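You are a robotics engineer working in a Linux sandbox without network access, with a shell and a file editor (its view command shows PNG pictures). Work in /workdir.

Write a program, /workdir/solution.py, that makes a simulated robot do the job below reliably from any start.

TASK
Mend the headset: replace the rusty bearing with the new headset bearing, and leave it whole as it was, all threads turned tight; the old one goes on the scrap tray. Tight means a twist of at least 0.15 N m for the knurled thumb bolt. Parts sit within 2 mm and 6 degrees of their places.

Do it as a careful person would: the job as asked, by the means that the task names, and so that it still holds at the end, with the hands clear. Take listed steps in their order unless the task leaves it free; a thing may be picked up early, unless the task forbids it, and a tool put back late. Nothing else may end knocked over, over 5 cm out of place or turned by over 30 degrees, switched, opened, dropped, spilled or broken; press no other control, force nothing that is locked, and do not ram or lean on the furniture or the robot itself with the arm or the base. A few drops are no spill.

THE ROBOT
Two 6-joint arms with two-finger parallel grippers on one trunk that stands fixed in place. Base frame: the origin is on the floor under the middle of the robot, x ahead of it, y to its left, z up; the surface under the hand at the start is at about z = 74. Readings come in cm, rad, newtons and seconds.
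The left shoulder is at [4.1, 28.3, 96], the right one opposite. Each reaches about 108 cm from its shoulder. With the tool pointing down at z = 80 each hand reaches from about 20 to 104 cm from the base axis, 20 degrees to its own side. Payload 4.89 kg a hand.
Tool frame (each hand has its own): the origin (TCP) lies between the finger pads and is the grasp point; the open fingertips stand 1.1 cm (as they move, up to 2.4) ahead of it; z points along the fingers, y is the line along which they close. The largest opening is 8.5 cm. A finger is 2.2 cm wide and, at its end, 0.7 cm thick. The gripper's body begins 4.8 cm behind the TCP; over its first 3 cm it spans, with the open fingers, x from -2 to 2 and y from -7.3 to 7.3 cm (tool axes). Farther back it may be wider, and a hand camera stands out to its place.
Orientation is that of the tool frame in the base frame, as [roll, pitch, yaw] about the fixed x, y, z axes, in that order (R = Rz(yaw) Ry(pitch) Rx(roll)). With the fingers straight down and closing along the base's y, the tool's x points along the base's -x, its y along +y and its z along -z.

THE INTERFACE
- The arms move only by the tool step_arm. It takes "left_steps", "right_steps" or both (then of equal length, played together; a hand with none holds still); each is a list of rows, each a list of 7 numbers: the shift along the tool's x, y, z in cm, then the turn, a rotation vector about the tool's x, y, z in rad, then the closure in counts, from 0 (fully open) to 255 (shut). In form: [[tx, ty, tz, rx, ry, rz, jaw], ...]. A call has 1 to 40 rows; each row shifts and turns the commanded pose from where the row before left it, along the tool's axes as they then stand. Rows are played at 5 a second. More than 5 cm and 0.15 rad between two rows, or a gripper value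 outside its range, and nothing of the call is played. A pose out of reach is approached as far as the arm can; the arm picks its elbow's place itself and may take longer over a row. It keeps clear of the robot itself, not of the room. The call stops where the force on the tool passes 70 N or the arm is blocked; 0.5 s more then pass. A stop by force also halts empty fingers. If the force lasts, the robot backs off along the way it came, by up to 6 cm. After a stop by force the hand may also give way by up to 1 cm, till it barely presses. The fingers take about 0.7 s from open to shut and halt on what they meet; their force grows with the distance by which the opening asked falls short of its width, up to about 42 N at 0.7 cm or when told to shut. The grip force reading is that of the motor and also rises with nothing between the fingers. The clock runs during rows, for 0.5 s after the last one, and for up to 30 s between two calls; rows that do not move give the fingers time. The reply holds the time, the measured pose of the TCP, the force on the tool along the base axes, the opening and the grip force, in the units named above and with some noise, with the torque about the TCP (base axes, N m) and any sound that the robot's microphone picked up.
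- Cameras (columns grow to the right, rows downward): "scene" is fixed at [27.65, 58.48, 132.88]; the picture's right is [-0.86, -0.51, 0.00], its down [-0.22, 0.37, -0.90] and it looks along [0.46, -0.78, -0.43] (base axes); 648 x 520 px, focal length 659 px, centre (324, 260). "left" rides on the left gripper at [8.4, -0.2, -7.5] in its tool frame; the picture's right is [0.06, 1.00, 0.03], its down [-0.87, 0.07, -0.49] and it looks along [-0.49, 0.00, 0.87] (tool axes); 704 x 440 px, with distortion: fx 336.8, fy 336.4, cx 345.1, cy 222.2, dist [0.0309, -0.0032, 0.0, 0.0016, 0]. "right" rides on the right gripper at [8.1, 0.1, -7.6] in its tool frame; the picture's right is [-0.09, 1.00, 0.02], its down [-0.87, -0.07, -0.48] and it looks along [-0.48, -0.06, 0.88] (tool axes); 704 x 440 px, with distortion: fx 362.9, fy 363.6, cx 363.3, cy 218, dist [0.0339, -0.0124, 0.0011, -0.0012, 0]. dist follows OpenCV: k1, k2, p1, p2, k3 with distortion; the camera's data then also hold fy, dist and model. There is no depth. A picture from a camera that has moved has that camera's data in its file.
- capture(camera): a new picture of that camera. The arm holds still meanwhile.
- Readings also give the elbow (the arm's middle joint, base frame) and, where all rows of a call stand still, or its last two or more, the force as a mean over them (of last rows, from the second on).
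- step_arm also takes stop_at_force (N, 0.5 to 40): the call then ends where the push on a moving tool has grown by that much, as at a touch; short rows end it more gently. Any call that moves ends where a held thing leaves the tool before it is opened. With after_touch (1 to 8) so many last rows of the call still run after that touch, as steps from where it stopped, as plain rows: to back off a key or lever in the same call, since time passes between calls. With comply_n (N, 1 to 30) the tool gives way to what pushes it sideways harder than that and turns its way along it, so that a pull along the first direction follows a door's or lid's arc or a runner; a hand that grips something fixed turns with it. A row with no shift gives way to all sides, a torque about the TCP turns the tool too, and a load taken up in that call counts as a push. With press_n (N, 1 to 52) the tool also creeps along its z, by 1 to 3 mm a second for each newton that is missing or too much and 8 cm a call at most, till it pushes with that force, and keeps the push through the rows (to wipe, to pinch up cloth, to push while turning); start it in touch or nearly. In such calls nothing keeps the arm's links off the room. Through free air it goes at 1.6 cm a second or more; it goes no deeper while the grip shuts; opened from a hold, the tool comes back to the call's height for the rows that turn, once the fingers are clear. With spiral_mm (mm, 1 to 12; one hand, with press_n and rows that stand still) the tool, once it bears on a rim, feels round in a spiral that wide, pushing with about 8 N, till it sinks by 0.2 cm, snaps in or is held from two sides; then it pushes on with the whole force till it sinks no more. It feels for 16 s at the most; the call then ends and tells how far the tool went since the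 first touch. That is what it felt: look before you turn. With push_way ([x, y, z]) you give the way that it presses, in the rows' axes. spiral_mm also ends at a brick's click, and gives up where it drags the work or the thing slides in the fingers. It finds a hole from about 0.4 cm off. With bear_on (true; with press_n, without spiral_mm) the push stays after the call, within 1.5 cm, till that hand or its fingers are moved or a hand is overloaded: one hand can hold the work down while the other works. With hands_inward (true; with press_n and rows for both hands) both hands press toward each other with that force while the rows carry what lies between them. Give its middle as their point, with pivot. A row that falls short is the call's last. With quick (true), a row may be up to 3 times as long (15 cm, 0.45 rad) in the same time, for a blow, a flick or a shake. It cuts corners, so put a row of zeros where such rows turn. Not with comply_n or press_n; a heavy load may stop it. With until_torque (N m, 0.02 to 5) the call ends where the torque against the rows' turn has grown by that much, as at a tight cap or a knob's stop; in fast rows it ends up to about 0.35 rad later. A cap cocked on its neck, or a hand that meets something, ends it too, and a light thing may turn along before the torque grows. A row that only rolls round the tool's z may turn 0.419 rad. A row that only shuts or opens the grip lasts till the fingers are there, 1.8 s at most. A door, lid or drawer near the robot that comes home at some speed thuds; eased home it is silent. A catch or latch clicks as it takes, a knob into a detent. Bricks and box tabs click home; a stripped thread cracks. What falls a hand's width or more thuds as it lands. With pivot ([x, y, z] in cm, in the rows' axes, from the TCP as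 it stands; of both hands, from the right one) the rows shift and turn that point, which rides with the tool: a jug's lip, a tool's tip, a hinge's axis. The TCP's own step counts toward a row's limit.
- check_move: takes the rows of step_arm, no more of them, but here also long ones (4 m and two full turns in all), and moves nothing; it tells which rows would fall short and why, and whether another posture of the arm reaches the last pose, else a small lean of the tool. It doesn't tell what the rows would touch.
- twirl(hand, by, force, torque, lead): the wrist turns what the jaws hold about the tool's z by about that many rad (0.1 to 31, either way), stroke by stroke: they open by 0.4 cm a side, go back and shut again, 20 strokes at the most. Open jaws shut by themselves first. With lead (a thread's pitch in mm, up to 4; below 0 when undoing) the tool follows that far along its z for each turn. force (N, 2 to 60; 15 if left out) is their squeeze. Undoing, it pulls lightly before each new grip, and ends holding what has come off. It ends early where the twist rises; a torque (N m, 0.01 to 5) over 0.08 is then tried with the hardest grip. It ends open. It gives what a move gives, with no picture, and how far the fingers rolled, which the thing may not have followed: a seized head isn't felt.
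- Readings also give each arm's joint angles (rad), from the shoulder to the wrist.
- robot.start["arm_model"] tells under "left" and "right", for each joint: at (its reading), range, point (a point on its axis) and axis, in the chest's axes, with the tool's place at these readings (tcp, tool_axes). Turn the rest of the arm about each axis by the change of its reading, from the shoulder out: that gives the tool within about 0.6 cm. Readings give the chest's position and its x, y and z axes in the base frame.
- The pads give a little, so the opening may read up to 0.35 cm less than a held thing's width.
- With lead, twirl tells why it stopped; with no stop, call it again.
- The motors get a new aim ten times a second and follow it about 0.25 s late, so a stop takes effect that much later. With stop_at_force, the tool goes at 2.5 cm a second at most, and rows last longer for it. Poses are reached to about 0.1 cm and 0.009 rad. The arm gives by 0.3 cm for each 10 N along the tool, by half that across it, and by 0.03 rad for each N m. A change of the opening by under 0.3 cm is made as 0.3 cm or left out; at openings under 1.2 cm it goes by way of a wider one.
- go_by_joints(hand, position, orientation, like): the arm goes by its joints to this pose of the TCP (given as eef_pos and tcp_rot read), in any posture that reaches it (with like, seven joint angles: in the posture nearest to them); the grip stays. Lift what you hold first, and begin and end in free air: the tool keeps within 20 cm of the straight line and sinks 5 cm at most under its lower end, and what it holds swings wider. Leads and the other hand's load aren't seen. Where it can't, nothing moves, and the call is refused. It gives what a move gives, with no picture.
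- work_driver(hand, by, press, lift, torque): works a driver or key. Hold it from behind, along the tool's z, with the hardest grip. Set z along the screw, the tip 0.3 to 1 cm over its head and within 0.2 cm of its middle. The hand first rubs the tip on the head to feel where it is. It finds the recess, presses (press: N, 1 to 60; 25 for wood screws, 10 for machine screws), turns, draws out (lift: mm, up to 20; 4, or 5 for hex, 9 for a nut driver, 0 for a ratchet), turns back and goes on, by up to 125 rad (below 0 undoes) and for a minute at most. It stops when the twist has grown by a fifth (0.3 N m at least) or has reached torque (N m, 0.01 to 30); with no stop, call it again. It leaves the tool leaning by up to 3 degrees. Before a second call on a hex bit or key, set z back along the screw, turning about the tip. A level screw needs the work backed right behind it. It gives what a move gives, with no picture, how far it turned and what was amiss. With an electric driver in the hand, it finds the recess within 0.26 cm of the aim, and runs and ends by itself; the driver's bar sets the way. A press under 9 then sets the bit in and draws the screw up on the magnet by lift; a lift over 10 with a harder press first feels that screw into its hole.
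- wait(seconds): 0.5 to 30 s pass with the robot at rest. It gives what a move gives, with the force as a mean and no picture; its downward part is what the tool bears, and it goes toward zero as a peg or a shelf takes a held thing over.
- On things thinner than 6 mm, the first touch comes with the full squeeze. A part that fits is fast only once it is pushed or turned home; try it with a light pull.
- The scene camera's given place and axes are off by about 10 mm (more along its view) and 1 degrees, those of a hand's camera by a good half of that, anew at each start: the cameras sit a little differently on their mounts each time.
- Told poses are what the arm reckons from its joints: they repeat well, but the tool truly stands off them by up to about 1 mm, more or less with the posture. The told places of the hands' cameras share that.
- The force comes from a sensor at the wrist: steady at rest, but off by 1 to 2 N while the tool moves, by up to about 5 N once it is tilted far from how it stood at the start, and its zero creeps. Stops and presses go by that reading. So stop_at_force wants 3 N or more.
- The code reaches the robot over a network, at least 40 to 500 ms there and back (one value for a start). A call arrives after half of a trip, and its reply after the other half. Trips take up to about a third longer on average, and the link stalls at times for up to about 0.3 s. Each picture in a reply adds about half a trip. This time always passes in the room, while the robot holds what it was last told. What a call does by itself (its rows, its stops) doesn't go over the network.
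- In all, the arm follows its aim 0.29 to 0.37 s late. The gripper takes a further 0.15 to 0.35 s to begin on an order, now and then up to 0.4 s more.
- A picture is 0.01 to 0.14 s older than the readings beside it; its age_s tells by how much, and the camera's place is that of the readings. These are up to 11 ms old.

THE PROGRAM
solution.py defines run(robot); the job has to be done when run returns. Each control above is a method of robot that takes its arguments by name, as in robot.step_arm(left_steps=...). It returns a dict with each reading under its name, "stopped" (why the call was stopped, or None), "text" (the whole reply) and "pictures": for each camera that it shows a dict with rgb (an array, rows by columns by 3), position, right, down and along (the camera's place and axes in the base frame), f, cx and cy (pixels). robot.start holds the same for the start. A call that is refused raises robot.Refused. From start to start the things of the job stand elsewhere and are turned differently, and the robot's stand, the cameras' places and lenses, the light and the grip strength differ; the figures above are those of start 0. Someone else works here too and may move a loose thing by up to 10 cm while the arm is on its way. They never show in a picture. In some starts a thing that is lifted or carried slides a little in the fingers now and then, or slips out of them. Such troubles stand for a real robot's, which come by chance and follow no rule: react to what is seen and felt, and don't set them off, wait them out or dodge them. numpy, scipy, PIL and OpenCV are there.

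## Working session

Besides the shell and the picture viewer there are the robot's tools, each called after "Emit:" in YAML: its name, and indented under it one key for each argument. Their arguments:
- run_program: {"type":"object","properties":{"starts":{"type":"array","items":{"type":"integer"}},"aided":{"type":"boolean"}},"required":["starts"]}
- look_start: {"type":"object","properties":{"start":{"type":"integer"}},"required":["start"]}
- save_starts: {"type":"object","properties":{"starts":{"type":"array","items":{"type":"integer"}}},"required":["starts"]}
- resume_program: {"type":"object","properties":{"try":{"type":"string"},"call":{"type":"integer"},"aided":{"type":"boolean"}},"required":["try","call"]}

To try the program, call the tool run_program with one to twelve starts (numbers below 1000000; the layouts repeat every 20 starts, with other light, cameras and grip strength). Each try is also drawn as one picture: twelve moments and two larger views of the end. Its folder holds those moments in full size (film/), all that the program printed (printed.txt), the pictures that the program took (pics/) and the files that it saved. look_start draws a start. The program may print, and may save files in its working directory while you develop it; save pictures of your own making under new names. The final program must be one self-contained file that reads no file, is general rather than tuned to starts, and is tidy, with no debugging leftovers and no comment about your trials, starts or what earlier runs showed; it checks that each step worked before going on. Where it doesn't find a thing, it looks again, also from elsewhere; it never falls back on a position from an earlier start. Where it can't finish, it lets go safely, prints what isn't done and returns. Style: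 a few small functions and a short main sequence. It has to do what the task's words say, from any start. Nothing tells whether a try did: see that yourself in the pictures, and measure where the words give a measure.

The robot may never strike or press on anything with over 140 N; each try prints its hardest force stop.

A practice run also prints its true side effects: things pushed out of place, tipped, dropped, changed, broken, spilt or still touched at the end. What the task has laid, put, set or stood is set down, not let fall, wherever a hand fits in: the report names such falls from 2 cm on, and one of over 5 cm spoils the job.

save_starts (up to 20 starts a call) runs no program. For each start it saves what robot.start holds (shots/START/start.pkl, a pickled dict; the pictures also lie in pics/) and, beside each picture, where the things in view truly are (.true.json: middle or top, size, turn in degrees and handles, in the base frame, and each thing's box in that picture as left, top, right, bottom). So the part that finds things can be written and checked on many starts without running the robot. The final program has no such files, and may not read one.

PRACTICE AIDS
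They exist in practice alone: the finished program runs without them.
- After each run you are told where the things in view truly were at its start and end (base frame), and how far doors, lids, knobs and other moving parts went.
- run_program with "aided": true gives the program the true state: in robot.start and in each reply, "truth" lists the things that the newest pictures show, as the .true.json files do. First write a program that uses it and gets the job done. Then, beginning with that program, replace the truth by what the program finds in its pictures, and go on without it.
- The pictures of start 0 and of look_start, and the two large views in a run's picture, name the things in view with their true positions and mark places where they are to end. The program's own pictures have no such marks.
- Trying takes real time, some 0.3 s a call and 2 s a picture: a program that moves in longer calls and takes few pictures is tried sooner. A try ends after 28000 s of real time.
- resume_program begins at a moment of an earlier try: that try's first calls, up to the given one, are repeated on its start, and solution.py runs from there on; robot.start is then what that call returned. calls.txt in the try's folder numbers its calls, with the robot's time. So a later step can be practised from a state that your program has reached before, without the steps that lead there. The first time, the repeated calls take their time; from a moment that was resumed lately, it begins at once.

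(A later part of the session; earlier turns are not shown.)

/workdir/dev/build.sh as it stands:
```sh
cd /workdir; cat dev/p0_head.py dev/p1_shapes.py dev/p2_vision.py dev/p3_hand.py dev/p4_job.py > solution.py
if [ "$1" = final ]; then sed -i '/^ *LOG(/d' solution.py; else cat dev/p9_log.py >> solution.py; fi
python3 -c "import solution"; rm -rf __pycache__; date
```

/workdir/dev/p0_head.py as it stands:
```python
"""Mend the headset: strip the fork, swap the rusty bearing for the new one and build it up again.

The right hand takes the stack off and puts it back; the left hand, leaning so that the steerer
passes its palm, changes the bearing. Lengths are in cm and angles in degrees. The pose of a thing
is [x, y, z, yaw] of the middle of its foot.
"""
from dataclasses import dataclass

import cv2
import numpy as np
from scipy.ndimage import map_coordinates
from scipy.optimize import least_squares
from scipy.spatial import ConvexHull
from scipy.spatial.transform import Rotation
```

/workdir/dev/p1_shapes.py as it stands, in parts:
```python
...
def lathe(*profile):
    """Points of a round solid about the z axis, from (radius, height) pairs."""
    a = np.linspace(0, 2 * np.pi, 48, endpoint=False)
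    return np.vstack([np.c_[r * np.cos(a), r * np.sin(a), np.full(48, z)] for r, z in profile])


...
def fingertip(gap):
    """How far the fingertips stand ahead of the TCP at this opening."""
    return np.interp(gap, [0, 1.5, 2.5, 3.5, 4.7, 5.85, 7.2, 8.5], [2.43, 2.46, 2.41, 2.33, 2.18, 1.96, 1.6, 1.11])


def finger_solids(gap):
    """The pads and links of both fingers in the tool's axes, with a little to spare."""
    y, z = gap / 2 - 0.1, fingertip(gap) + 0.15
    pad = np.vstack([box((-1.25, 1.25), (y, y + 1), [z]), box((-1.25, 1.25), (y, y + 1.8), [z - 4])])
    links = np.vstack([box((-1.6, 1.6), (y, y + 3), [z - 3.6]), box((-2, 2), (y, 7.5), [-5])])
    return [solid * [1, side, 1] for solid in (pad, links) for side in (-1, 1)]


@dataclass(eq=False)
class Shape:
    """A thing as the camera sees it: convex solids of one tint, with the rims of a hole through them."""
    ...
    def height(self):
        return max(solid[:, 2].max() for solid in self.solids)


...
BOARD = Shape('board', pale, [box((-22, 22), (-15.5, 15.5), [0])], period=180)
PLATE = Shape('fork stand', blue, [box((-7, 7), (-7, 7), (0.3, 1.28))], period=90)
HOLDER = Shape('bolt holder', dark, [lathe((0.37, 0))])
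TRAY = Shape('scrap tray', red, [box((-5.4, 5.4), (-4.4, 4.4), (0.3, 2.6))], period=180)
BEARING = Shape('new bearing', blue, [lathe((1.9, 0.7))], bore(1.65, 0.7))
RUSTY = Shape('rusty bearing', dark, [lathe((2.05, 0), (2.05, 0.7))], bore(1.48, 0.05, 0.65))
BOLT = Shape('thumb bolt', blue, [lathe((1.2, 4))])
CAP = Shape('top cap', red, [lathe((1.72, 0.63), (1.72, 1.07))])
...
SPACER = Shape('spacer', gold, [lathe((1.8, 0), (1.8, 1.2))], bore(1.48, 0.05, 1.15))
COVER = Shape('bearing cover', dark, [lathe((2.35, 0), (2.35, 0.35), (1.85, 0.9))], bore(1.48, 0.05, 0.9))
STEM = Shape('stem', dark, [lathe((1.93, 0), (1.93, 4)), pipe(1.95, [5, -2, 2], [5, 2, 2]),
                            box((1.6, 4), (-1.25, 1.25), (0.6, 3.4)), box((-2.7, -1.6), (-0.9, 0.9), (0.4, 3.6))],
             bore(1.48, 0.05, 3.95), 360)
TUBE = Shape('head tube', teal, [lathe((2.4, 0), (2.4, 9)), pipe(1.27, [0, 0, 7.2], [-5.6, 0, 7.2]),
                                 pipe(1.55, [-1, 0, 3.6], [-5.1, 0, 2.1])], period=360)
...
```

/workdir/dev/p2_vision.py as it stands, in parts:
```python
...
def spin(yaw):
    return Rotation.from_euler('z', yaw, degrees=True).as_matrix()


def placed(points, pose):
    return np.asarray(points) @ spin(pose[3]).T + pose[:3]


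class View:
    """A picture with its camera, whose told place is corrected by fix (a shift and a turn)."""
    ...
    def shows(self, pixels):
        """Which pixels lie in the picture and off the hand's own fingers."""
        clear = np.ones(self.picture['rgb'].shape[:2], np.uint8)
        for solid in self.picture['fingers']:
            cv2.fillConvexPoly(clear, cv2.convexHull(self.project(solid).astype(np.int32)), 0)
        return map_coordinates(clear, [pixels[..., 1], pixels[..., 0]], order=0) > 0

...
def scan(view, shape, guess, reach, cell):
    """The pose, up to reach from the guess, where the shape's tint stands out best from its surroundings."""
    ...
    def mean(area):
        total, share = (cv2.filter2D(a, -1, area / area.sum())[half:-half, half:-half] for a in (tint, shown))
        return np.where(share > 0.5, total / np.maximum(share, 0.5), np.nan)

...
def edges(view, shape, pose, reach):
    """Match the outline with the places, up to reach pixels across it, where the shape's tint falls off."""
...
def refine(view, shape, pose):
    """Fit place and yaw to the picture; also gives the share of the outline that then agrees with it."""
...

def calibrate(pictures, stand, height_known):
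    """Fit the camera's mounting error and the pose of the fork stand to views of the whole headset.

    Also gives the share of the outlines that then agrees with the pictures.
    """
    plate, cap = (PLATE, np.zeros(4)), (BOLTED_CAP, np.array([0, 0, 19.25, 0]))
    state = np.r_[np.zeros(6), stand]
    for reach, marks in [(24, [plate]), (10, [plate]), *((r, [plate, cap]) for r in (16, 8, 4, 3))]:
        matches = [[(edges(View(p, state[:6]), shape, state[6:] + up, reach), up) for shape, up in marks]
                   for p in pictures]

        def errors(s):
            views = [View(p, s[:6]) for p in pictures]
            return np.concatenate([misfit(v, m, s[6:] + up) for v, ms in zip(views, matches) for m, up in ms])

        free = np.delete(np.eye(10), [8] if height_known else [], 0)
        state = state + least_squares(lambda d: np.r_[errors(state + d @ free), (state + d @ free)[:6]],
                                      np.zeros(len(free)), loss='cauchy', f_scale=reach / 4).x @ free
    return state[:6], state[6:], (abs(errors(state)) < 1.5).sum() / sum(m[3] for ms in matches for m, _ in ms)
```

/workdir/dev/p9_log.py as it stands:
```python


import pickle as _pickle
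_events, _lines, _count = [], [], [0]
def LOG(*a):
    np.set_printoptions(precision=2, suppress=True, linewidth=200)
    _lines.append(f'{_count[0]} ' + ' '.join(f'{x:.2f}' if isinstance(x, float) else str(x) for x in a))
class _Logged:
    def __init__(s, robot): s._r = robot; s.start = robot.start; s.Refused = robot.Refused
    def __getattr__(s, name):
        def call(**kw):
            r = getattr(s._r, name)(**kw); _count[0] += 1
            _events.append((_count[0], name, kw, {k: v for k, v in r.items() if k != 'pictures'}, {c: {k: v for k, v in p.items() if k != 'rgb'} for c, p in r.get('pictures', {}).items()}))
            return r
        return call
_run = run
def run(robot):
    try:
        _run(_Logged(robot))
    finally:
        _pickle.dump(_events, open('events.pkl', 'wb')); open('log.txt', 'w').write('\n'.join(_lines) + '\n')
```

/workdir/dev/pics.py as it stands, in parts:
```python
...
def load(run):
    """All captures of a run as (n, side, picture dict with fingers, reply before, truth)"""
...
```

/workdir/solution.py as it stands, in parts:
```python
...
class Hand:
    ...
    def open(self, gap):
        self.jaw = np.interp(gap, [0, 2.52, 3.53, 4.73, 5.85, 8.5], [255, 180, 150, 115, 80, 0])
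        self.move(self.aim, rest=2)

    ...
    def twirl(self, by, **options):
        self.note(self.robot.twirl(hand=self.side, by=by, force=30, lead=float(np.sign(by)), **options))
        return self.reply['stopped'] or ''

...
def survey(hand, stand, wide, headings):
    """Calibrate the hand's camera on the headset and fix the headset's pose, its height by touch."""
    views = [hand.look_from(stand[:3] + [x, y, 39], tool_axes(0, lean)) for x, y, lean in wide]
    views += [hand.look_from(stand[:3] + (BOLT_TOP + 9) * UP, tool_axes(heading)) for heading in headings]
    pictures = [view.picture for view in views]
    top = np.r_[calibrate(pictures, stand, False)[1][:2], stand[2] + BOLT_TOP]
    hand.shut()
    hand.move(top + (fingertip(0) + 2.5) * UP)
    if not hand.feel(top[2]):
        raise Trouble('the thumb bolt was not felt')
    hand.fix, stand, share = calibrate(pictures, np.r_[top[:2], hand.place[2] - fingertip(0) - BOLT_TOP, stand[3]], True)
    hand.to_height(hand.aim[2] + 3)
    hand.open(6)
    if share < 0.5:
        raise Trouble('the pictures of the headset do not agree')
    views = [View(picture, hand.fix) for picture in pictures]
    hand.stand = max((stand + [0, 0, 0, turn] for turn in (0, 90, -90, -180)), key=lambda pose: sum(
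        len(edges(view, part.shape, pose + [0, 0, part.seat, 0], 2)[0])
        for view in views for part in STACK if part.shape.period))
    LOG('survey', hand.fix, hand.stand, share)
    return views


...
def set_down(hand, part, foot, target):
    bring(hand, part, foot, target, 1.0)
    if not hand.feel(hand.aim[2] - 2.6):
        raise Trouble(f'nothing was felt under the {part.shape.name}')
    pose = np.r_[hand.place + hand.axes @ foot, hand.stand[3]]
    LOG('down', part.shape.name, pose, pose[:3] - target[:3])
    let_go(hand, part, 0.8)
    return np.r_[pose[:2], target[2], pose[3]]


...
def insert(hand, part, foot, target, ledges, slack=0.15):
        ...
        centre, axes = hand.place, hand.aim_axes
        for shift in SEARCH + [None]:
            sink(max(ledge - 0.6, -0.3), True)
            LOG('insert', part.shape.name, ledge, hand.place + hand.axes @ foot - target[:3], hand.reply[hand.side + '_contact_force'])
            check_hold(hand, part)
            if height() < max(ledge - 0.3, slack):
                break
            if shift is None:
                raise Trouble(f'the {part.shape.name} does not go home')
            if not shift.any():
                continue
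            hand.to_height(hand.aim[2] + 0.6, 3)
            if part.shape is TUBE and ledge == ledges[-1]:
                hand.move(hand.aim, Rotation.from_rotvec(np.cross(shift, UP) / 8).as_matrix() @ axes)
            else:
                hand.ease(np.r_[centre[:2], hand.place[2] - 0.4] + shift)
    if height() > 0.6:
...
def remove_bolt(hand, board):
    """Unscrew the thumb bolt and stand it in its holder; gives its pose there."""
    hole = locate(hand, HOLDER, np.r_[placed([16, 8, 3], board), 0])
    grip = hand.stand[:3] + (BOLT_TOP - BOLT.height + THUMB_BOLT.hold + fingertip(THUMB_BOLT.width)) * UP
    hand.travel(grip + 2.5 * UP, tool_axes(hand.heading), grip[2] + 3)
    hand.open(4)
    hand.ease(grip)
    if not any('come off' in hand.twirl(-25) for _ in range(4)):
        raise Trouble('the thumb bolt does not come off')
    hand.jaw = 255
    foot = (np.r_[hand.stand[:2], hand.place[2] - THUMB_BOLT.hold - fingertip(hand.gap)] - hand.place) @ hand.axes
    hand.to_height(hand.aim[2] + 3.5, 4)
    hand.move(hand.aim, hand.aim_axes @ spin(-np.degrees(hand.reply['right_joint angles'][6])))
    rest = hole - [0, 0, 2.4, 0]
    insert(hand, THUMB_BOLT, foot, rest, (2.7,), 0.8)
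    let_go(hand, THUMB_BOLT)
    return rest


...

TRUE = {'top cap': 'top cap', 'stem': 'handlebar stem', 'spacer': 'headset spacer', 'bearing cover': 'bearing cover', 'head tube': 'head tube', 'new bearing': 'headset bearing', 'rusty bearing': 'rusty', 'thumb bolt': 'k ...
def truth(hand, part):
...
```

View /workdir/tmp/a.jpg

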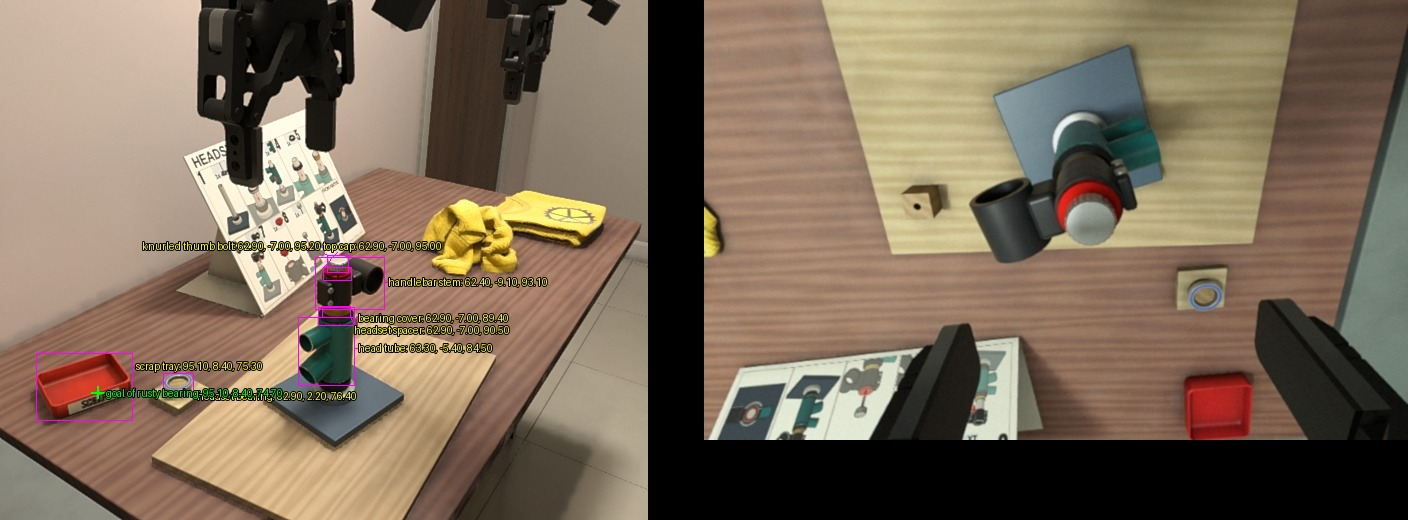

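```bash
cd /workdir && mkdir -p dev/old && cp dev/p*.py dev/old/ && python3 - <<'E'
s=open('dev/p0_head.py').read()
s=s.replace("from dataclasses import dataclass\n","from contextlib import suppress\nfrom dataclasses import dataclass\nfrom itertools import chain, product\n")
open('dev/p0_head.py','w').write(s)
s=open('dev/p1_shapes.py').read()
i=s.index("@dataclass(eq=False)\nclass Part")
s=s[:i].rstrip()+'''
FORK = [lathe((2.5, 1.3), (2.3, 4.6)), lathe((1.5, 4.6), (1.5, 19.6))]


@dataclass(eq=False)
class Part:
    """A thing as the hand takes it."""
    shape: Shape
    width: float  # between the fingers
    hold: float  # height of the fingertips over its foot
    seat: float  # height of its foot over the board when it is on the fork
    ledges: tuple  # heights over its seat at which it can catch on the way down
    rest: tuple  # where it waits, in the board's axes
    rest_ledges: tuple = ()
    lean: float = 0  # of the hand that holds it
    firm: bool = True  # whether it stays straight in the grip when it is pressed on a ledge
    slack: float = 0.15  # how far over its seat it may be let go


BOLT_TOP, CLEAR = 21.95, 22.5  # heights over the board
TABLE, TRAY_FLOOR = -1.2, -0.8
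THUMB_BOLT = Part(BOLT, 2.52, 2.6, 18.5, (1.85,), (16, 8, 0.6), (2.4,), firm=False, slack=0.5)
TOP_CAP = Part(CAP, 3.47, 0.68, 19.25, (0.35,), (17.5, -1, 0))
BAR_STEM = Part(STEM, 3.89, 1.2, 15.85, (3.75,), (2, -12, 0))
SPACER_RING = Part(SPACER, 3.6, 0.15, 14.65, (4.95,), (-6.5, -12, 0))
BEARING_COVER = Part(COVER, 4.68, 0.07, 13.75, (5.85,), (-14, -11.5, 0), firm=False)
HEAD_TUBE = Part(TUBE, 4.8, 8.05, 4.75, (14.85, 6.5, 0.6), (17.5, -10.5, 0), slack=0.48)
OLD_BEARING = Part(RUSTY, 4.08, 0.1, 4.65, (14.95,), (-17.5, 10, 0), lean=38)
NEW_BEARING = Part(BEARING, 4.08, 0.1, 4.65, (14.95,), (-17.5, 10, 0), lean=38)
STACK = [TOP_CAP, BAR_STEM, SPACER_RING, BEARING_COVER, HEAD_TUBE]


'''
s=s.replace('''@dataclass(eq=False)
class Shape:''','''HAND_BALLS = np.array([[0, -3.3, 0.4, 1.3], [0, 3.3, 0.4, 1.3], [0, -4.6, -3.6, 2.4], [0, 4.6, -3.6, 2.4],
                       [0, 0, -7.5, 4.2], [0, 0, -14, 4.5], [0, 0, -21, 5], [8.4, 0, -9, 3.7]])  # x, y, z, radius


@dataclass(eq=False)
class Shape:''')
s=s.replace('''        return max(solid[:, 2].max() for solid in self.solids)
''','''        return max(solid[:, 2].max() for solid in self.solids)
''')
open('dev/p1_shapes.py','w').write(s)
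s=open('dev/p2_vision.py').read()
s=s.replace("Which pixels lie in the picture and off the hand's own fingers.","Which pixels lie in the picture and off the solids that are known to be in the way.").replace("self.picture['fingers']","self.picture['hidden']")
s=s.replace('''def calibrate(''','''def fit(view, shape, guess, reach, cell, levels=()):
    """The pose near the guess, at its height or one of the levels, that agrees best, and its share."""
    guesses = [np.r_[guess[:2], z, guess[3]] for z in {guess[2], *levels}]
    return max((refine(view, shape, scan(view, shape, g, reach, cell)) for g in guesses), key=lambda found: found[1])


def calibrate(''')
open('dev/p2_vision.py','w').write(s)
E
cat > dev/p3_hand.py <<'E'
# ---------------------------------------------------------------- moving

class Trouble(Exception):
    """A step did not work."""


def need(condition, complaint):
    if not condition:
        raise Trouble(complaint)


UP = np.array([0.0, 0.0, 1.0])


def tool_axes(heading, lean=0.0):
    """Fingers down and leaning toward the heading, with the camera behind them."""
    return Rotation.from_euler('ZY', [heading, -lean], degrees=True).as_matrix() @ np.diag([-1.0, 1, -1])


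class Hand:
    """One arm, with what it knows of the bench."""

    def __init__(self, robot, side, home, places):
        self.robot, self.side, self.home = robot, side, np.array(home)
        self.places = places  # the pose of each part, shared by both hands
        self.stand = self.board = None  # their poses as this arm reckons them
        self.fix, self.heading, self.jaw = np.zeros(6), 0.0, 0.0
        self.load = self.foot = self.load_axes = None  # the held part, its foot in the tool's axes, how to carry it
        self.note(robot.start)

    def note(self, reply):
        """Read the measured pose (place, axes); the commanded one (aim, aim_axes) is taken to be the same."""
        self.reply = reply
        self.aim = self.place = np.array(reply[self.side + '_eef_pos'])
        self.aim_axes = self.axes = Rotation.from_euler('xyz', reply[self.side + '_tcp_rot']).as_matrix()
        self.gap = reply[self.side + '_finger_gap']

    def step(self, rows, **options):
        rows = [[*map(float, row), float(self.jaw)] for row in rows]
        self.note(self.robot.step_arm(**{self.side + '_steps': rows}, **options))
        if self.load and (self.gap < self.load.width - 0.3 or 'left the tool' in str(self.reply['stopped'])):
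            part, self.load = self.load, None
            self.places[part] = np.r_[self.place[:2], self.stand[2:]]
            raise Trouble(f'the {part.shape.name} slipped out of the hand')

    def move(self, place, axes=None, speed=18.0, rest=0, **stop):
        """Go there in a straight line at speed cm/s; false if the hand was stopped or fell short."""
        start, start_axes = self.aim, self.aim_axes
        axes = start_axes if axes is None else axes
        way, turn = place - start, Rotation.from_matrix(start_axes.T @ axes).as_rotvec()
        count = int(max(np.linalg.norm(way) * 5 / speed, np.linalg.norm(turn) / 0.14)) + 1
        rows = [[*Rotation.from_rotvec(-turn * i / count).apply(way @ start_axes) / count, *turn / count]
                for i in range(count)] + [[0] * 6] * rest
        for first in range(0, len(rows), 40):
            self.step(rows[first:first + 40], **stop)
            if self.reply['stopped']:
                place = start + way * ((self.place - start) @ way) / max(way @ way, 1e-9)
                break
        if np.linalg.norm(place - self.place) > 0.7 or np.abs(axes - self.axes).max() > 0.04:
            return False
        # Half of what the hand misses is put down to the aim, so that later moves make up for it.
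        self.aim, self.aim_axes = (place + self.place) / 2, Rotation.from_matrix([axes, self.axes]).mean().as_matrix()
        return not self.reply['stopped']

    def to_height(self, z, speed=8.0, **stop):
        return self.move(np.r_[self.aim[:2], z], speed=speed, **stop)

    def feel(self, z):
        """Sink slowly toward z; true if the hand or its load touched something."""
        return not self.to_height(z, 0.45, stop_at_force=4)

    def ease(self, place, axes=None):
        """Come down on a place gently, the last part in short steps for the sake of precision."""
        return all(self.move(place + height * UP, axes, 2.5, stop_at_force=6) for height in (0.4, 0.2, 0))

    def press(self, force, rows, **options):
        self.step([[0] * 6] * rows, press_n=force, push_way=(-UP @ self.aim_axes).tolist(), **options)

    def travel(self, place, axes, **stop):
        """Rise clear of the headset, cross over and come down on the place."""
        hang = -(self.axes @ self.foot)[2] if self.load else 3
        level = max(self.stand[2] + CLEAR + hang, min(self.aim[2], place[2]))
        need(self.aim[2] > level - 0.2 or self.to_height(level), f'the {self.side} hand cannot rise')
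        across = self.move(np.r_[place[:2], max(level, place[2])], axes, rest=1)
        return across and (place[2] >= level or self.move(place, axes, rest=1, **stop))

    def withdraw(self):
        need(self.travel(self.home, tool_axes(0)), f'the {self.side} hand cannot get out of the way')

    def unwind(self):
        """Turn the wrist back to the middle of its range."""
        self.move(self.aim, self.aim_axes @ spin(-np.degrees(self.reply[self.side + '_joint angles'][-1])))

    def set_gap(self, gap):
        self.load, self.jaw = None, np.interp(gap, [0, 2.52, 3.53, 4.73, 5.85, 8.5], [255, 180, 150, 115, 80, 0])
        self.move(self.aim, rest=2)

    def hold(self, part, foot, load_axes):
        """Shut the fingers on the part, whose foot is at this place."""
        self.set_gap(0)
        LOG('hold', part.shape.name, (foot - self.place) @ self.axes, self.gap)
        need(-0.3 < self.gap - part.width < 0.08, f'the {part.shape.name} was not gripped')
        self.load, self.foot, self.load_axes = part, (foot - self.place) @ self.axes, load_axes

    def let_go(self, part):
        self.set_gap(part.width + 1)
        self.to_height(self.aim[2] + 3)

    def look(self, hidden=()):
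        picture = self.robot.capture(camera=self.side)['pictures'][self.side]
        fingers = [solid @ self.axes.T + self.place for solid in finger_solids(self.gap)]
        return View({**picture, 'hidden': [*fingers, *hidden]}, self.fix)

    def look_from(self, place, axes, hidden=()):
        self.move(np.array(place, float), axes, rest=2)
        return self.look(hidden)


E
cat > dev/p4_job.py <<'E'
# ---------------------------------------------------------------- finding things

def feel_top(hand, top, gap, reach):
    """By how much a thing stands higher than top, as felt with the fingertips at this opening."""
    place = top + fingertip(gap) * UP
    hand.set_gap(gap)
    need(hand.move(place + reach * UP, speed=2.5, stop_at_force=6) and hand.feel(place[2] - reach),
         'the top of the headset is not where it was expected')
    return hand.place[2] - place[2]


def survey(hand, stand, aside, lean, headings):
    """Calibrate the hand's camera on the headset and fix the stand's pose; gives a wide view of the bench."""
    views = [hand.look_from(stand[:3] + [*aside, 39], tool_axes(0, lean))]
    views += [hand.look_from(stand[:3] + (BOLT_TOP + 9) * UP, tool_axes(heading)) for heading in headings]
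    pictures = [view.picture for view in views]
    stand = np.r_[calibrate(pictures, stand, False)[1][:2], stand[2:]]
    stand[2] += feel_top(hand, stand[:3] + BOLT_TOP * UP, 0, 2.2)
    hand.let_go(HEAD_TUBE)
    hand.fix, stand, share = calibrate(pictures, stand, True)
    need(share > 0.5, 'the pictures of the headset do not agree')
    views = [View(picture, hand.fix) for picture in pictures]
    hand.stand = max((stand + [0, 0, 0, turn] for turn in (0, 90, -90, -180)), key=lambda pose: sum(
        len(edges(view, part.shape, pose + [0, 0, part.seat, 0], 2)[0])
        for view in views for part in (BAR_STEM, HEAD_TUBE)))
    LOG('survey', hand.fix, hand.stand, share)
    return views[0]


def find_headset(hand):
    """Find the fork stand and its board, looking from several places if need be."""
    for x, y in [(52, -14), (42, -28), (58, 0), (42, -4), (60, -34)]:
        stand, share = fit(hand.look_from([x, y, 116], tool_axes(0)), PLATE, np.array([x + 8, y, 75.2, -90]), 25, 0.3)
        with suppress(Trouble):
            need(share > 0.3, 'the fork stand is not in view')
            view = survey(hand, stand, (-4, (y + 14) / 3 - 4), -12, (0, 150, 75))
            hand.board, share = fit(view, BOARD, np.r_[hand.stand[:3], -90], 8, 0.5)
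            LOG('board', hand.board, share)
            if share > 0.4:
                return
    raise Trouble('the headset and its board were not found')


def seat_of(hand, part):
    return hand.stand + [0, 0, part.seat, 0]


def rest_of(hand, part):
    return np.r_[placed(part.rest, hand.board), hand.stand[3]]


def on_fork(hand, pose):
    return pose[2] > hand.stand[2] + 4


def others(hand, shape):
    """The solids of the fork and of all parts but this one, each filled down to its foot."""
    return [placed(solid, hand.stand) for solid in FORK] + [
        placed(np.vstack([solid, solid * [1, 1, 0]]), pose)
        for part, pose in hand.places.items() if part.shape is not shape for solid in part.shape.solids]


def roomy(hand, shape, tips, heading, turns, lean=0):
    """The least turn from the heading, and the lean, that keep a hand with its fingertips there off other things."""
    solids = [*others(hand, shape), placed(PLATE.solids[0], hand.stand)]
    hulls = [ConvexHull(solid).equations for solid in solids]

    def room(turn, tilt):
        balls = (HAND_BALLS[:, :3] - [0, 0, 2.1]) @ tool_axes(heading + turn, tilt).T + tips
        return min(((balls @ faces[:, :3].T + faces[:, 3]).max(1) - HAND_BALLS[:, 3]).min() for faces in hulls)

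    for tilt, turn in product((lean, 38), sorted(turns, key=abs)):
        if abs(heading + turn) < 160 and room(turn, tilt) > 0:
            return turn, tilt
    raise Trouble(f'there is no room for the hand at the {shape.name}')


ANY_TURN = range(-165, 166, 15)


def levels(hand):
    """The heights of the table, the board and the stand's plate."""
    return hand.stand[2] + np.array([TABLE, 0, PLATE.height])


def sightings(hand, shape, guess):
    """Poses at which the thing seems to stand, as seen from one high place after another."""
    for aside in ([0, 0], [8, 6], [-9, 0], [0, -14], [0, 12]):
        hand.travel(np.r_[(guess[:2] + 2 * hand.stand[:2]) / 3 + aside, hand.stand[2] + 29], tool_axes(hand.heading))
        pose, share = fit(hand.look(others(hand, shape)), shape, guess, 24, 0.15, levels(hand))
        LOG('sight', shape.name, pose, share)
        if share > 0.4:
            yield pose


def locate(hand, shape, guess):
    """The pose of a thing as seen from close by, or None; if it is not at the guess, it is sought all around."""
    for near in chain([guess], sightings(hand, shape, guess)):
        with suppress(Trouble):
            tips = near[:3] + (shape.height + 4.5) * UP
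            turn, lean = roomy(hand, shape, tips, hand.heading, ANY_TURN)
            axes = tool_axes(hand.heading + turn, lean)
            need(hand.travel(tips - 2.1 * axes[:, 2], axes, stop_at_force=8), 'the way down is not free')
            view = hand.look(others(hand, shape))
            for heights in ((), levels(hand)):
                pose, share = fit(view, shape, near, 2.5, 0.1, heights)
                LOG('locate', shape.name, pose, share, turn, lean)
                if share > 0.62:
                    return pose
    return None


def follow_stand(hand):
    """Take it into account if the stand has been nudged."""
    hand.travel(hand.stand[:3] + 27 * UP, tool_axes(hand.heading))
    pose, share = refine(hand.look(), PLATE, hand.stand)
    LOG('follow', pose - hand.stand, share)
    if share > 0.5 and np.linalg.norm((pose - hand.stand)[:2]) > 0.12:
        hand.stand = pose


def twist_of(hand, part):
    """By how much a part on the fork is turned out of line, as seen from both its sides."""
    above = hand.stand[:3] + (BOLT_TOP + 9) * UP
    hand.travel(above, tool_axes(hand.heading))
    views = [hand.look_from(above, tool_axes(heading)) for heading in (150, 0)]
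    fits = [max((refine(view, part.shape, seat_of(hand, part) + [0, 0, 0, turn]) for turn in range(-24, 25, 8)),
                key=lambda found: found[1]) for view in views]
    LOG('twist', part.shape.name, *(np.r_[pose - seat_of(hand, part), share] for pose, share in fits))
    need(min(share for _, share in fits) > 0.2, f'the {part.shape.name} is not seen on the fork')
    return np.mean([pose[3] for pose, _ in fits]) - hand.stand[3]


# ---------------------------------------------------------------- handling the parts

def grip(hand, part, pose):
    """Bring the open fingers round the part and shut them."""
    tips, keyed = pose[:3] + part.hold * UP, part.shape.period > 0
    heading = pose[3] + 180 if keyed else hand.heading
    turn, lean = (0, part.lean) if on_fork(hand, pose) else roomy(
        hand, part.shape, tips, heading, (0, -20, 20) if keyed else ANY_TURN, part.lean)
    axes = tool_axes(heading + turn, lean)
    place = tips - axes @ [1.1 if lean else 0, 0, fingertip(part.width)]
    hand.set_gap(part.width + 1.4)
    if np.linalg.norm(place[:2] - hand.aim[:2]) > 2.5 or np.abs(axes - hand.axes).max() > 0.3:
        need(hand.travel(place + 5 * UP, axes), f'the {part.shape.name} is out of reach')
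    hand.ease(place, axes)
    LOG('grip', part.shape.name, turn, lean, hand.place - place)
    need(np.linalg.norm(hand.place - place) < 0.5, f'the fingers do not get round the {part.shape.name}')
    hand.hold(part, pose[:3], tool_axes(hand.heading + turn * keyed, lean))


def take(hand, part):
    """Find the part, grip it and lift it a little; one that lies nowhere may have slid down the steerer."""
    pose = None if on_fork(hand, hand.places[part]) else locate(hand, part.shape, hand.places[part])
    grip(hand, part, seat_of(hand, part) if pose is None else pose)
    if not hand.to_height(hand.aim[2] + 1.5, 1.5, stop_at_force=22):
        hand.let_go(part)
        raise Trouble(f'the {part.shape.name} does not lift')


SEARCH = [radius * np.array([np.cos(a), np.sin(a), 0]) for radius, count in ((0, 1), (0.11, 6), (0.22, 12), (0.33, 18))
          for a in np.arange(count) * 2 * np.pi / count]


def pass_ledge(hand, ledge, depth):
    """Get the held part to this depth under the place of the hand at which it can catch.

    A part in a firm grip is rubbed round on the ledge; any other is lifted and tried a little aside.
    """
    part = hand.load
    for aside in SEARCH[:2] if part.firm else SEARCH:
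        hand.ease(ledge + aside + 0.25 * UP, hand.load_axes)
        before = np.inf
        while before - hand.place[2] > 0.04 and ledge[2] - hand.place[2] < depth:
            before = hand.place[2]
            hand.feel(ledge[2] - depth - 0.3)
        LOG('ledge', part.shape.name, hand.place - ledge, TRUTH(hand, part))
        if part.firm and ledge[2] - hand.place[2] < depth:
            hand.press(10, 3, spiral_mm=4)
            LOG('spiral', part.shape.name, hand.place - ledge, TRUTH(hand, part))
        if ledge[2] - hand.place[2] >= depth:
            return
        need(ledge[2] - hand.place[2] < 0.3, f'the {part.shape.name} is cocked')
        hand.to_height(ledge[2] + 0.8, 3)
    raise Trouble(f'the {part.shape.name} does not go on')


def put(hand, target, ledges):
    """Carry the held part to the target, lower it past the ledges till it bears, and let go."""
    part = hand.load
    home, slack = target[:3] - hand.load_axes @ hand.foot, part.slack if ledges else 0.6
    if np.linalg.norm(home[:2] - hand.place[:2]) > 1:
        need(hand.travel(home + max(*ledges, 2, 2) * UP + 1.5 * UP, hand.load_axes), 'the place is out of reach')
    for ledge in ledges:
        if hand.place[2] - home[2] > max(ledge - 0.7, slack):
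            pass_ledge(hand, home + ledge * UP, min(0.7, ledge - slack))
    for force in (0, 12, 18):
        if force:
            hand.press(force, 8)
        if hand.place[2] > home[2] + 0.8:
            hand.to_height(home[2] + 0.5, 2.5, stop_at_force=8)
        need(hand.feel(home[2] - 0.8), f'nothing was felt under the {part.shape.name}')
        LOG('down', part.shape.name, force, hand.place - home, TRUTH(hand, part))
        if hand.place[2] < home[2] + slack:
            hand.places[part] = target
            return hand.let_go(part)
    raise Trouble(f'the {part.shape.name} does not go home')


def put_aside(hand):
    """Set down at its rest whatever the hand still holds."""
    if hand.load:
        put(hand, rest_of(hand, hand.load), hand.load.rest_ledges)


def shift(hand, part, target_of, ledges):
    """Bring the part to its target; after a mishap, find it again and begin with a fresh grip."""
    for attempt in range(5):
        try:
            if attempt:
                put_aside(hand)
                hand.set_gap(part.width + 1.4)
                follow_stand(hand)
            if not hand.load:
                take(hand, part)
            return put(hand, target_of(hand, part), ledges)
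        except Trouble as trouble:
            complaint = str(trouble)
            LOG('TROUBLE', complaint, TRUTH(hand, part))
    raise Trouble(complaint)


def park(hand, part):
    shift(hand, part, rest_of, part.rest_ledges)


def mount(hand, part):
    shift(hand, part, seat_of, part.ledges)


def align(hand, part):
    """Turn a part on the fork till it is in line with the stand."""
    for _ in range(4):
        twist = twist_of(hand, part)
        if abs(twist) < 2.5:
            return
        grip(hand, part, seat_of(hand, part) + [0, 0, 0, twist])
        hand.move(hand.aim, hand.load_axes, rest=1)
        hand.let_go(part)
    raise Trouble(f'the {part.shape.name} does not stay in line')


# ---------------------------------------------------------------- the steps of the job

def look_around(left, right):
    """Let each hand learn where the headset is, and note where its parts are."""
    left.move(left.home, tool_axes(0))
    find_headset(right)
    right.heading = right.stand[3] + 180
    right.places.update({part: seat_of(right, part) for part in (THUMB_BOLT, *STACK, OLD_BEARING)})
    guess = rest_of(right, THUMB_BOLT) + [0, 0, *THUMB_BOLT.rest_ledges, 0]
    hole = locate(right, HOLDER, guess)
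    need(hole is not None and np.linalg.norm(hole - guess) < 2, 'the holder for the thumb bolt was not found')
    left.board = right.board = right.board + hole - guess
    right.withdraw()
    survey(left, right.stand, (6, 14), 0, (40, -110, -35))
    left.heading = -22
    left.withdraw()


def twirl_bolt(hand, by, **options):
    """Centre the fingers on the thumb bolt and twirl it; gives why that stopped, and how far it went in rad."""
    hand.set_gap(4)
    need(hand.ease(seat_of(hand, THUMB_BOLT)[:3] + (THUMB_BOLT.hold + fingertip(THUMB_BOLT.width)) * UP),
         'the fingers do not get round the thumb bolt')
    hand.note(hand.robot.twirl(hand=hand.side, by=by, force=30, lead=float(np.sign(by)), **options))
    LOG('twirl', hand.reply['stopped'], hand.reply['fingers rolled'], hand.reply['strokes'], TRUTH(hand, THUMB_BOLT))
    return hand.reply['stopped'] or '', abs(hand.reply['fingers rolled'])


def unscrew(hand, thread=35.5):
    """Undo the thumb bolt, whose thread is this many rad long, and draw it out."""
    hand.travel(hand.stand[:3] + (BOLT_TOP + 4) * UP, tool_axes(hand.heading))
    seat = seat_of(hand, THUMB_BOLT)[:3]
    for _ in range(8):
        why, rolled = twirl_bolt(hand, -25)
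        thread -= rolled
        if 'come off' in why or thread < 0:
            hand.hold(THUMB_BOLT, seat + (0.5 if 'come off' in why else 0.05) * UP, tool_axes(hand.heading))
            if hand.to_height(hand.aim[2] + 2.5, 1, stop_at_force=18):
                return hand.unwind()
    raise Trouble('the thumb bolt does not come off')


def tighten(hand):
    """Screw the thumb bolt in till it no longer turns, and feel that its head is as low as it was."""
    hand.travel(hand.stand[:3] + (BOLT_TOP + 4) * UP, tool_axes(hand.heading))
    for _ in range(9):
        why, rolled = twirl_bolt(hand, 25, torque=0.3)
        if 'torque' in why and rolled < 2:
            hand.let_go(THUMB_BOLT)
            hand.unwind()
            proud = feel_top(hand, hand.stand[:3] + BOLT_TOP * UP, 0, 0.9)
            LOG('top', proud)
            hand.to_height(hand.aim[2] + 1)
            if proud < 0.13:
                return
    raise Trouble('the thumb bolt is not tight')


def scrap_old_bearing(hand):
    """Lay the rusty bearing in the tray, and see afterwards that the tray is still under it."""
    tray = hand.stand + [30, 15, TABLE, 0]
    for _ in range(4):
        tray = next((pose for pose in sightings(hand, TRAY, tray) if pose[2] == tray[2]), None)
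        need(tray is not None, 'the scrap tray was not found')
        if np.linalg.norm((hand.places[OLD_BEARING] - tray)[:2]) < 2:
            return
        shift(hand, OLD_BEARING, lambda *_: tray + [0, 0, TRAY_FLOOR - TABLE, 0], ())
    raise Trouble('the rusty bearing is not on the scrap tray')


def fit_new_bearing(hand):
    guess = hand.stand + [19, 14, 0.8, 0]
    hand.places[NEW_BEARING] = next(sightings(hand, BEARING, guess), guess)
    hand.places[NEW_BEARING][2] = guess[2]
    mount(hand, NEW_BEARING)


def press_tube_home(hand):
    """The head tube is a push fit on the bearing: press on its top with the fingertips."""
    top = seat_of(hand, BEARING_COVER)[:3]
    for force in (30, 40, 50, 50, None):
        proud = feel_top(hand, top, 3.6, 0.9)
        LOG('tube top', proud, hand.gap, TRUTH(hand, HEAD_TUBE))
        if proud < 0.1:
            return hand.to_height(hand.aim[2] + 1)
        need(force, 'the head tube does not go home on the bearing')
        hand.press(force, 15)
        hand.to_height(top[2] + fingertip(3.6) + 1.2)


def mend(left, right):
    look_around(left, right)
    unscrew(right)
    for part in (THUMB_BOLT, *STACK):
        park(right, part)
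    right.withdraw()
    scrap_old_bearing(left)
    fit_new_bearing(left)
    left.withdraw()
    mount(right, HEAD_TUBE)
    press_tube_home(right)
    mount(right, BEARING_COVER)
    mount(right, SPACER_RING)
    align(right, HEAD_TUBE)
    for part in (BAR_STEM, TOP_CAP, THUMB_BOLT):
        mount(right, part)
    align(right, BAR_STEM)
    tighten(right)
    for part in (BAR_STEM, HEAD_TUBE):
        need(abs(twist_of(right, part)) < 6, f'the {part.shape.name} turned as the bolt was tightened')


def run(robot):
    places = {}
    left, right = Hand(robot, 'left', (42, 30, 112), places), Hand(robot, 'right', (42, -48, 112), places)
    try:
        mend(left, right)
        print('The headset is mended.')
    except (Trouble, robot.Refused) as trouble:
        print(f'The headset is not mended: {trouble}.')
    for hand in (left, right):
        with suppress(Trouble, robot.Refused):
            put_aside(hand)
        with suppress(Trouble, robot.Refused):
            hand.set_gap(max(hand.gap, 6))
            if hand.stand is not None:
                hand.withdraw()
E
cat >> dev/p9_log.py <<'E'
_TRUE = {'top cap': 'top cap', 'stem': 'handlebar stem', 'spacer': 'headset spacer', 'bearing cover': 'bearing cover', 'head tube': 'head tube', 'new bearing': 'headset bearing', 'rusty bearing': 'rusty', 'thumb bolt': 'knurled'}
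def TRUTH(hand, part):
    return ' '.join(f"T{t.get('centre')} y{t.get('yaw'):.0f} t{t.get('tilt')}".replace(', ', ',') for t in hand.reply.get('truth', []) if t['name'].startswith(_TRUE[part.shape.name]))
E
bash dev/build.sh; python3 -m pyflakes solution.py 2>/dev/null | head
```

```text
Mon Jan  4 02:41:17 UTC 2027
```

```bash
cd /workdir && ls . dev runs && cat dev/build.sh && wc -l dev/p*.py && cat dev/p0_head.py dev/p1_shapes.py
```

```text
.:
dev
pics
runs
shots
solution.py
start0
tmp

dev:
base.py
build.sh
cam.py
e1.py
e2.py
e3.py
e4.py
e5.py
ev.py
old
p0_head.py
p1_shapes.py
p2_vision.py
p3_hand.py
p4_job.py
p9_log.py
pics.py
sheet.py
slides.py
sol_x1.py
tl.py
tr.py
vis.py
x1.py

runs:
002_start0
003_start0
004_start0
005_start0
006_start21
006_start22
006_start24
006_start27
006_start30
006_start31
006_start32
006_start34
006_start35
006_start37
006_start38
006_start39
007_start40
007_start41
007_start42
007_start47
007_start50
007_start52
007_start54
007_start58
008_start0
009_start60
009_start61
009_start62
009_start63
009_start64
009_start65
009_start66
009_start67
009_start68
009_start70
cd /workdir; cat dev/p0_head.py dev/p1_shapes.py dev/p2_vision.py dev/p3_hand.py dev/p4_job.py > solution.py
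if [ "$1" = final ]; then sed -i '/^ *LOG(/d' solution.py; else cat dev/p9_log.py >> solution.py; fi
python3 -c "import solution"; rm -rf __pycache__; date
   18 dev/p0_head.py
  125 dev/p1_shapes.py
  158 dev/p2_vision.py
  118 dev/p3_hand.py
  380 dev/p4_job.py
   24 dev/p9_log.py
   19 dev/pics.py
  842 total
"""Mend the headset: strip the fork, swap the rusty bearing for the new one and build it up again.

The right hand takes the stack off and puts it back; the left hand, leaning so that the steerer
passes its palm, changes the bearing. Lengths are in cm and angles in degrees. The pose of a thing
is [x, y, z, yaw] of the middle of its foot.
"""
from contextlib import suppress
from dataclasses import dataclass
from itertools import chain, product

import cv2
import numpy as np
from scipy.ndimage import map_coordinates
from scipy.optimize import least_squares
from scipy.spatial import ConvexHull
from scipy.spatial.transform import Rotation


# ---------------------------------------------------------------- what the things look like

def red(rgb):
    return (rgb[..., 0] - rgb[..., 1]) / (rgb.sum(-1) + 30)


def teal(rgb):
    return -red(rgb)


def blue(rgb):
    return (rgb[..., 2] - rgb[..., 0]) / (rgb.sum(-1) + 30)


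def gold(rgb):
    return -blue(rgb)


def pale(rgb):
    return np.log(rgb[..., 1] + 25) / 3


def dark(rgb):
    return -np.log(rgb.max(-1) + 25) / 3


def lathe(*profile):
    """Points of a round solid about the z axis, from (radius, height) pairs."""
    a = np.linspace(0, 2 * np.pi, 48, endpoint=False)
    return np.vstack([np.c_[r * np.cos(a), r * np.sin(a), np.full(48, z)] for r, z in profile])


def pipe(radius, start, end):
    way = np.subtract(end, start)
    turn = Rotation.align_vectors([way], [[0, 0, 1]])[0]
    return turn.apply(lathe((radius, 0), (radius, np.linalg.norm(way)))) + start


def box(xs, ys, zs):
    return np.array([[x, y, z] for x in xs for y in ys for z in zs], float)


def fingertip(gap):
    """How far the fingertips stand ahead of the TCP at this opening."""
    return np.interp(gap, [0, 1.5, 2.5, 3.5, 4.7, 5.85, 7.2, 8.5], [2.43, 2.46, 2.41, 2.33, 2.18, 1.96, 1.6, 1.11])


def finger_solids(gap):
    """The pads and links of both fingers in the tool's axes, with a little to spare."""
    y, z = gap / 2 - 0.1, fingertip(gap) + 0.15
    pad = np.vstack([box((-1.25, 1.25), (y, y + 1), [z]), box((-1.25, 1.25), (y, y + 1.8), [z - 4])])
    links = np.vstack([box((-1.6, 1.6), (y, y + 3), [z - 3.6]), box((-2, 2), (y, 7.5), [-5])])
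    return [solid * [1, side, 1] for solid in (pad, links) for side in (-1, 1)]


HAND_BALLS = np.array([[0, -3.3, 0.4, 1.3], [0, 3.3, 0.4, 1.3], [0, -4.6, -3.6, 2.4], [0, 4.6, -3.6, 2.4],
                       [0, 0, -7.5, 4.2], [0, 0, -14, 4.5], [0, 0, -21, 5], [8.4, 0, -9, 3.7]])  # x, y, z, radius


@dataclass(eq=False)
class Shape:
    """A thing as the camera sees it: convex solids of one tint, with the rims of a hole through them."""
    name: str
    tint: object
    solids: list
    rims: tuple = ()
    period: int = 0  # the turn after which it looks the same; 0 for round things
    screens: tuple = ()  # solids of other things that hide a part of it

    @property
    def height(self):
        return max(solid[:, 2].max() for solid in self.solids)


def bore(radius, *heights):
    return tuple(lathe((radius, z)) for z in heights)


BOARD = Shape('board', pale, [box((-22, 22), (-15.5, 15.5), [0])], period=180)
PLATE = Shape('fork stand', blue, [box((-7, 7), (-7, 7), (0.3, 1.28))], period=90)
HOLDER = Shape('bolt holder', dark, [lathe((0.37, 0))])
TRAY = Shape('scrap tray', red, [box((-5.4, 5.4), (-4.4, 4.4), (0.3, 2.6))], period=180)
BEARING = Shape('new bearing', blue, [lathe((1.9, 0.7))], bore(1.65, 0.7))
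RUSTY = Shape('rusty bearing', dark, [lathe((2.05, 0), (2.05, 0.7))], bore(1.48, 0.05, 0.65))
BOLT = Shape('thumb bolt', blue, [lathe((1.2, 4))])
CAP = Shape('top cap', red, [lathe((1.72, 0.63), (1.72, 1.07))])
BOLTED_CAP = Shape('top cap', red, CAP.solids, screens=(lathe((1.4, 1.7), (1.4, 2.8)),))
SPACER = Shape('spacer', gold, [lathe((1.8, 0), (1.8, 1.2))], bore(1.48, 0.05, 1.15))
COVER = Shape('bearing cover', dark, [lathe((2.35, 0), (2.35, 0.35), (1.85, 0.9))], bore(1.48, 0.05, 0.9))
STEM = Shape('stem', dark, [lathe((1.93, 0), (1.93, 4)), pipe(1.95, [5, -2, 2], [5, 2, 2]),
                            box((1.6, 4), (-1.25, 1.25), (0.6, 3.4)), box((-2.7, -1.6), (-0.9, 0.9), (0.4, 3.6))],
             bore(1.48, 0.05, 3.95), 360)
TUBE = Shape('head tube', teal, [lathe((2.4, 0), (2.4, 9)), pipe(1.27, [0, 0, 7.2], [-5.6, 0, 7.2]),
                                 pipe(1.55, [-1, 0, 3.6], [-5.1, 0, 2.1])], period=360)
FORK = [lathe((2.5, 1.3), (2.3, 4.6)), lathe((1.5, 4.6), (1.5, 19.6))]


@dataclass(eq=False)
class Part:
    """A thing as the hand takes it."""
    shape: Shape
    width: float  # between the fingers
    hold: float  # height of the fingertips over its foot
    seat: float  # height of its foot over the board when it is on the fork
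    ledges: tuple  # heights over its seat at which it can catch on the way down
    rest: tuple  # where it waits, in the board's axes
    rest_ledges: tuple = ()
    lean: float = 0  # of the hand that holds it
    firm: bool = True  # whether it stays straight in the grip when it is pressed on a ledge
    slack: float = 0.15  # how far over its seat it may be let go


BOLT_TOP, CLEAR = 21.95, 22.5  # heights over the board
TABLE, TRAY_FLOOR = -1.2, -0.8
THUMB_BOLT = Part(BOLT, 2.52, 2.6, 18.5, (1.85,), (16, 8, 0.6), (2.4,), firm=False, slack=0.5)
TOP_CAP = Part(CAP, 3.47, 0.68, 19.25, (0.35,), (17.5, -1, 0))
BAR_STEM = Part(STEM, 3.89, 1.2, 15.85, (3.75,), (2, -12, 0))
SPACER_RING = Part(SPACER, 3.6, 0.15, 14.65, (4.95,), (-6.5, -12, 0))
BEARING_COVER = Part(COVER, 4.68, 0.07, 13.75, (5.85,), (-14, -11.5, 0), firm=False)
HEAD_TUBE = Part(TUBE, 4.8, 8.05, 4.75, (14.85, 6.5, 0.6), (17.5, -10.5, 0), slack=0.48)
OLD_BEARING = Part(RUSTY, 4.08, 0.1, 4.65, (14.95,), (-17.5, 10, 0), lean=38)
NEW_BEARING = Part(BEARING, 4.08, 0.1, 4.65, (14.95,), (-17.5, 10, 0), lean=38)
STACK = [TOP_CAP, BAR_STEM, SPACER_RING, BEARING_COVER, HEAD_TUBE]
```

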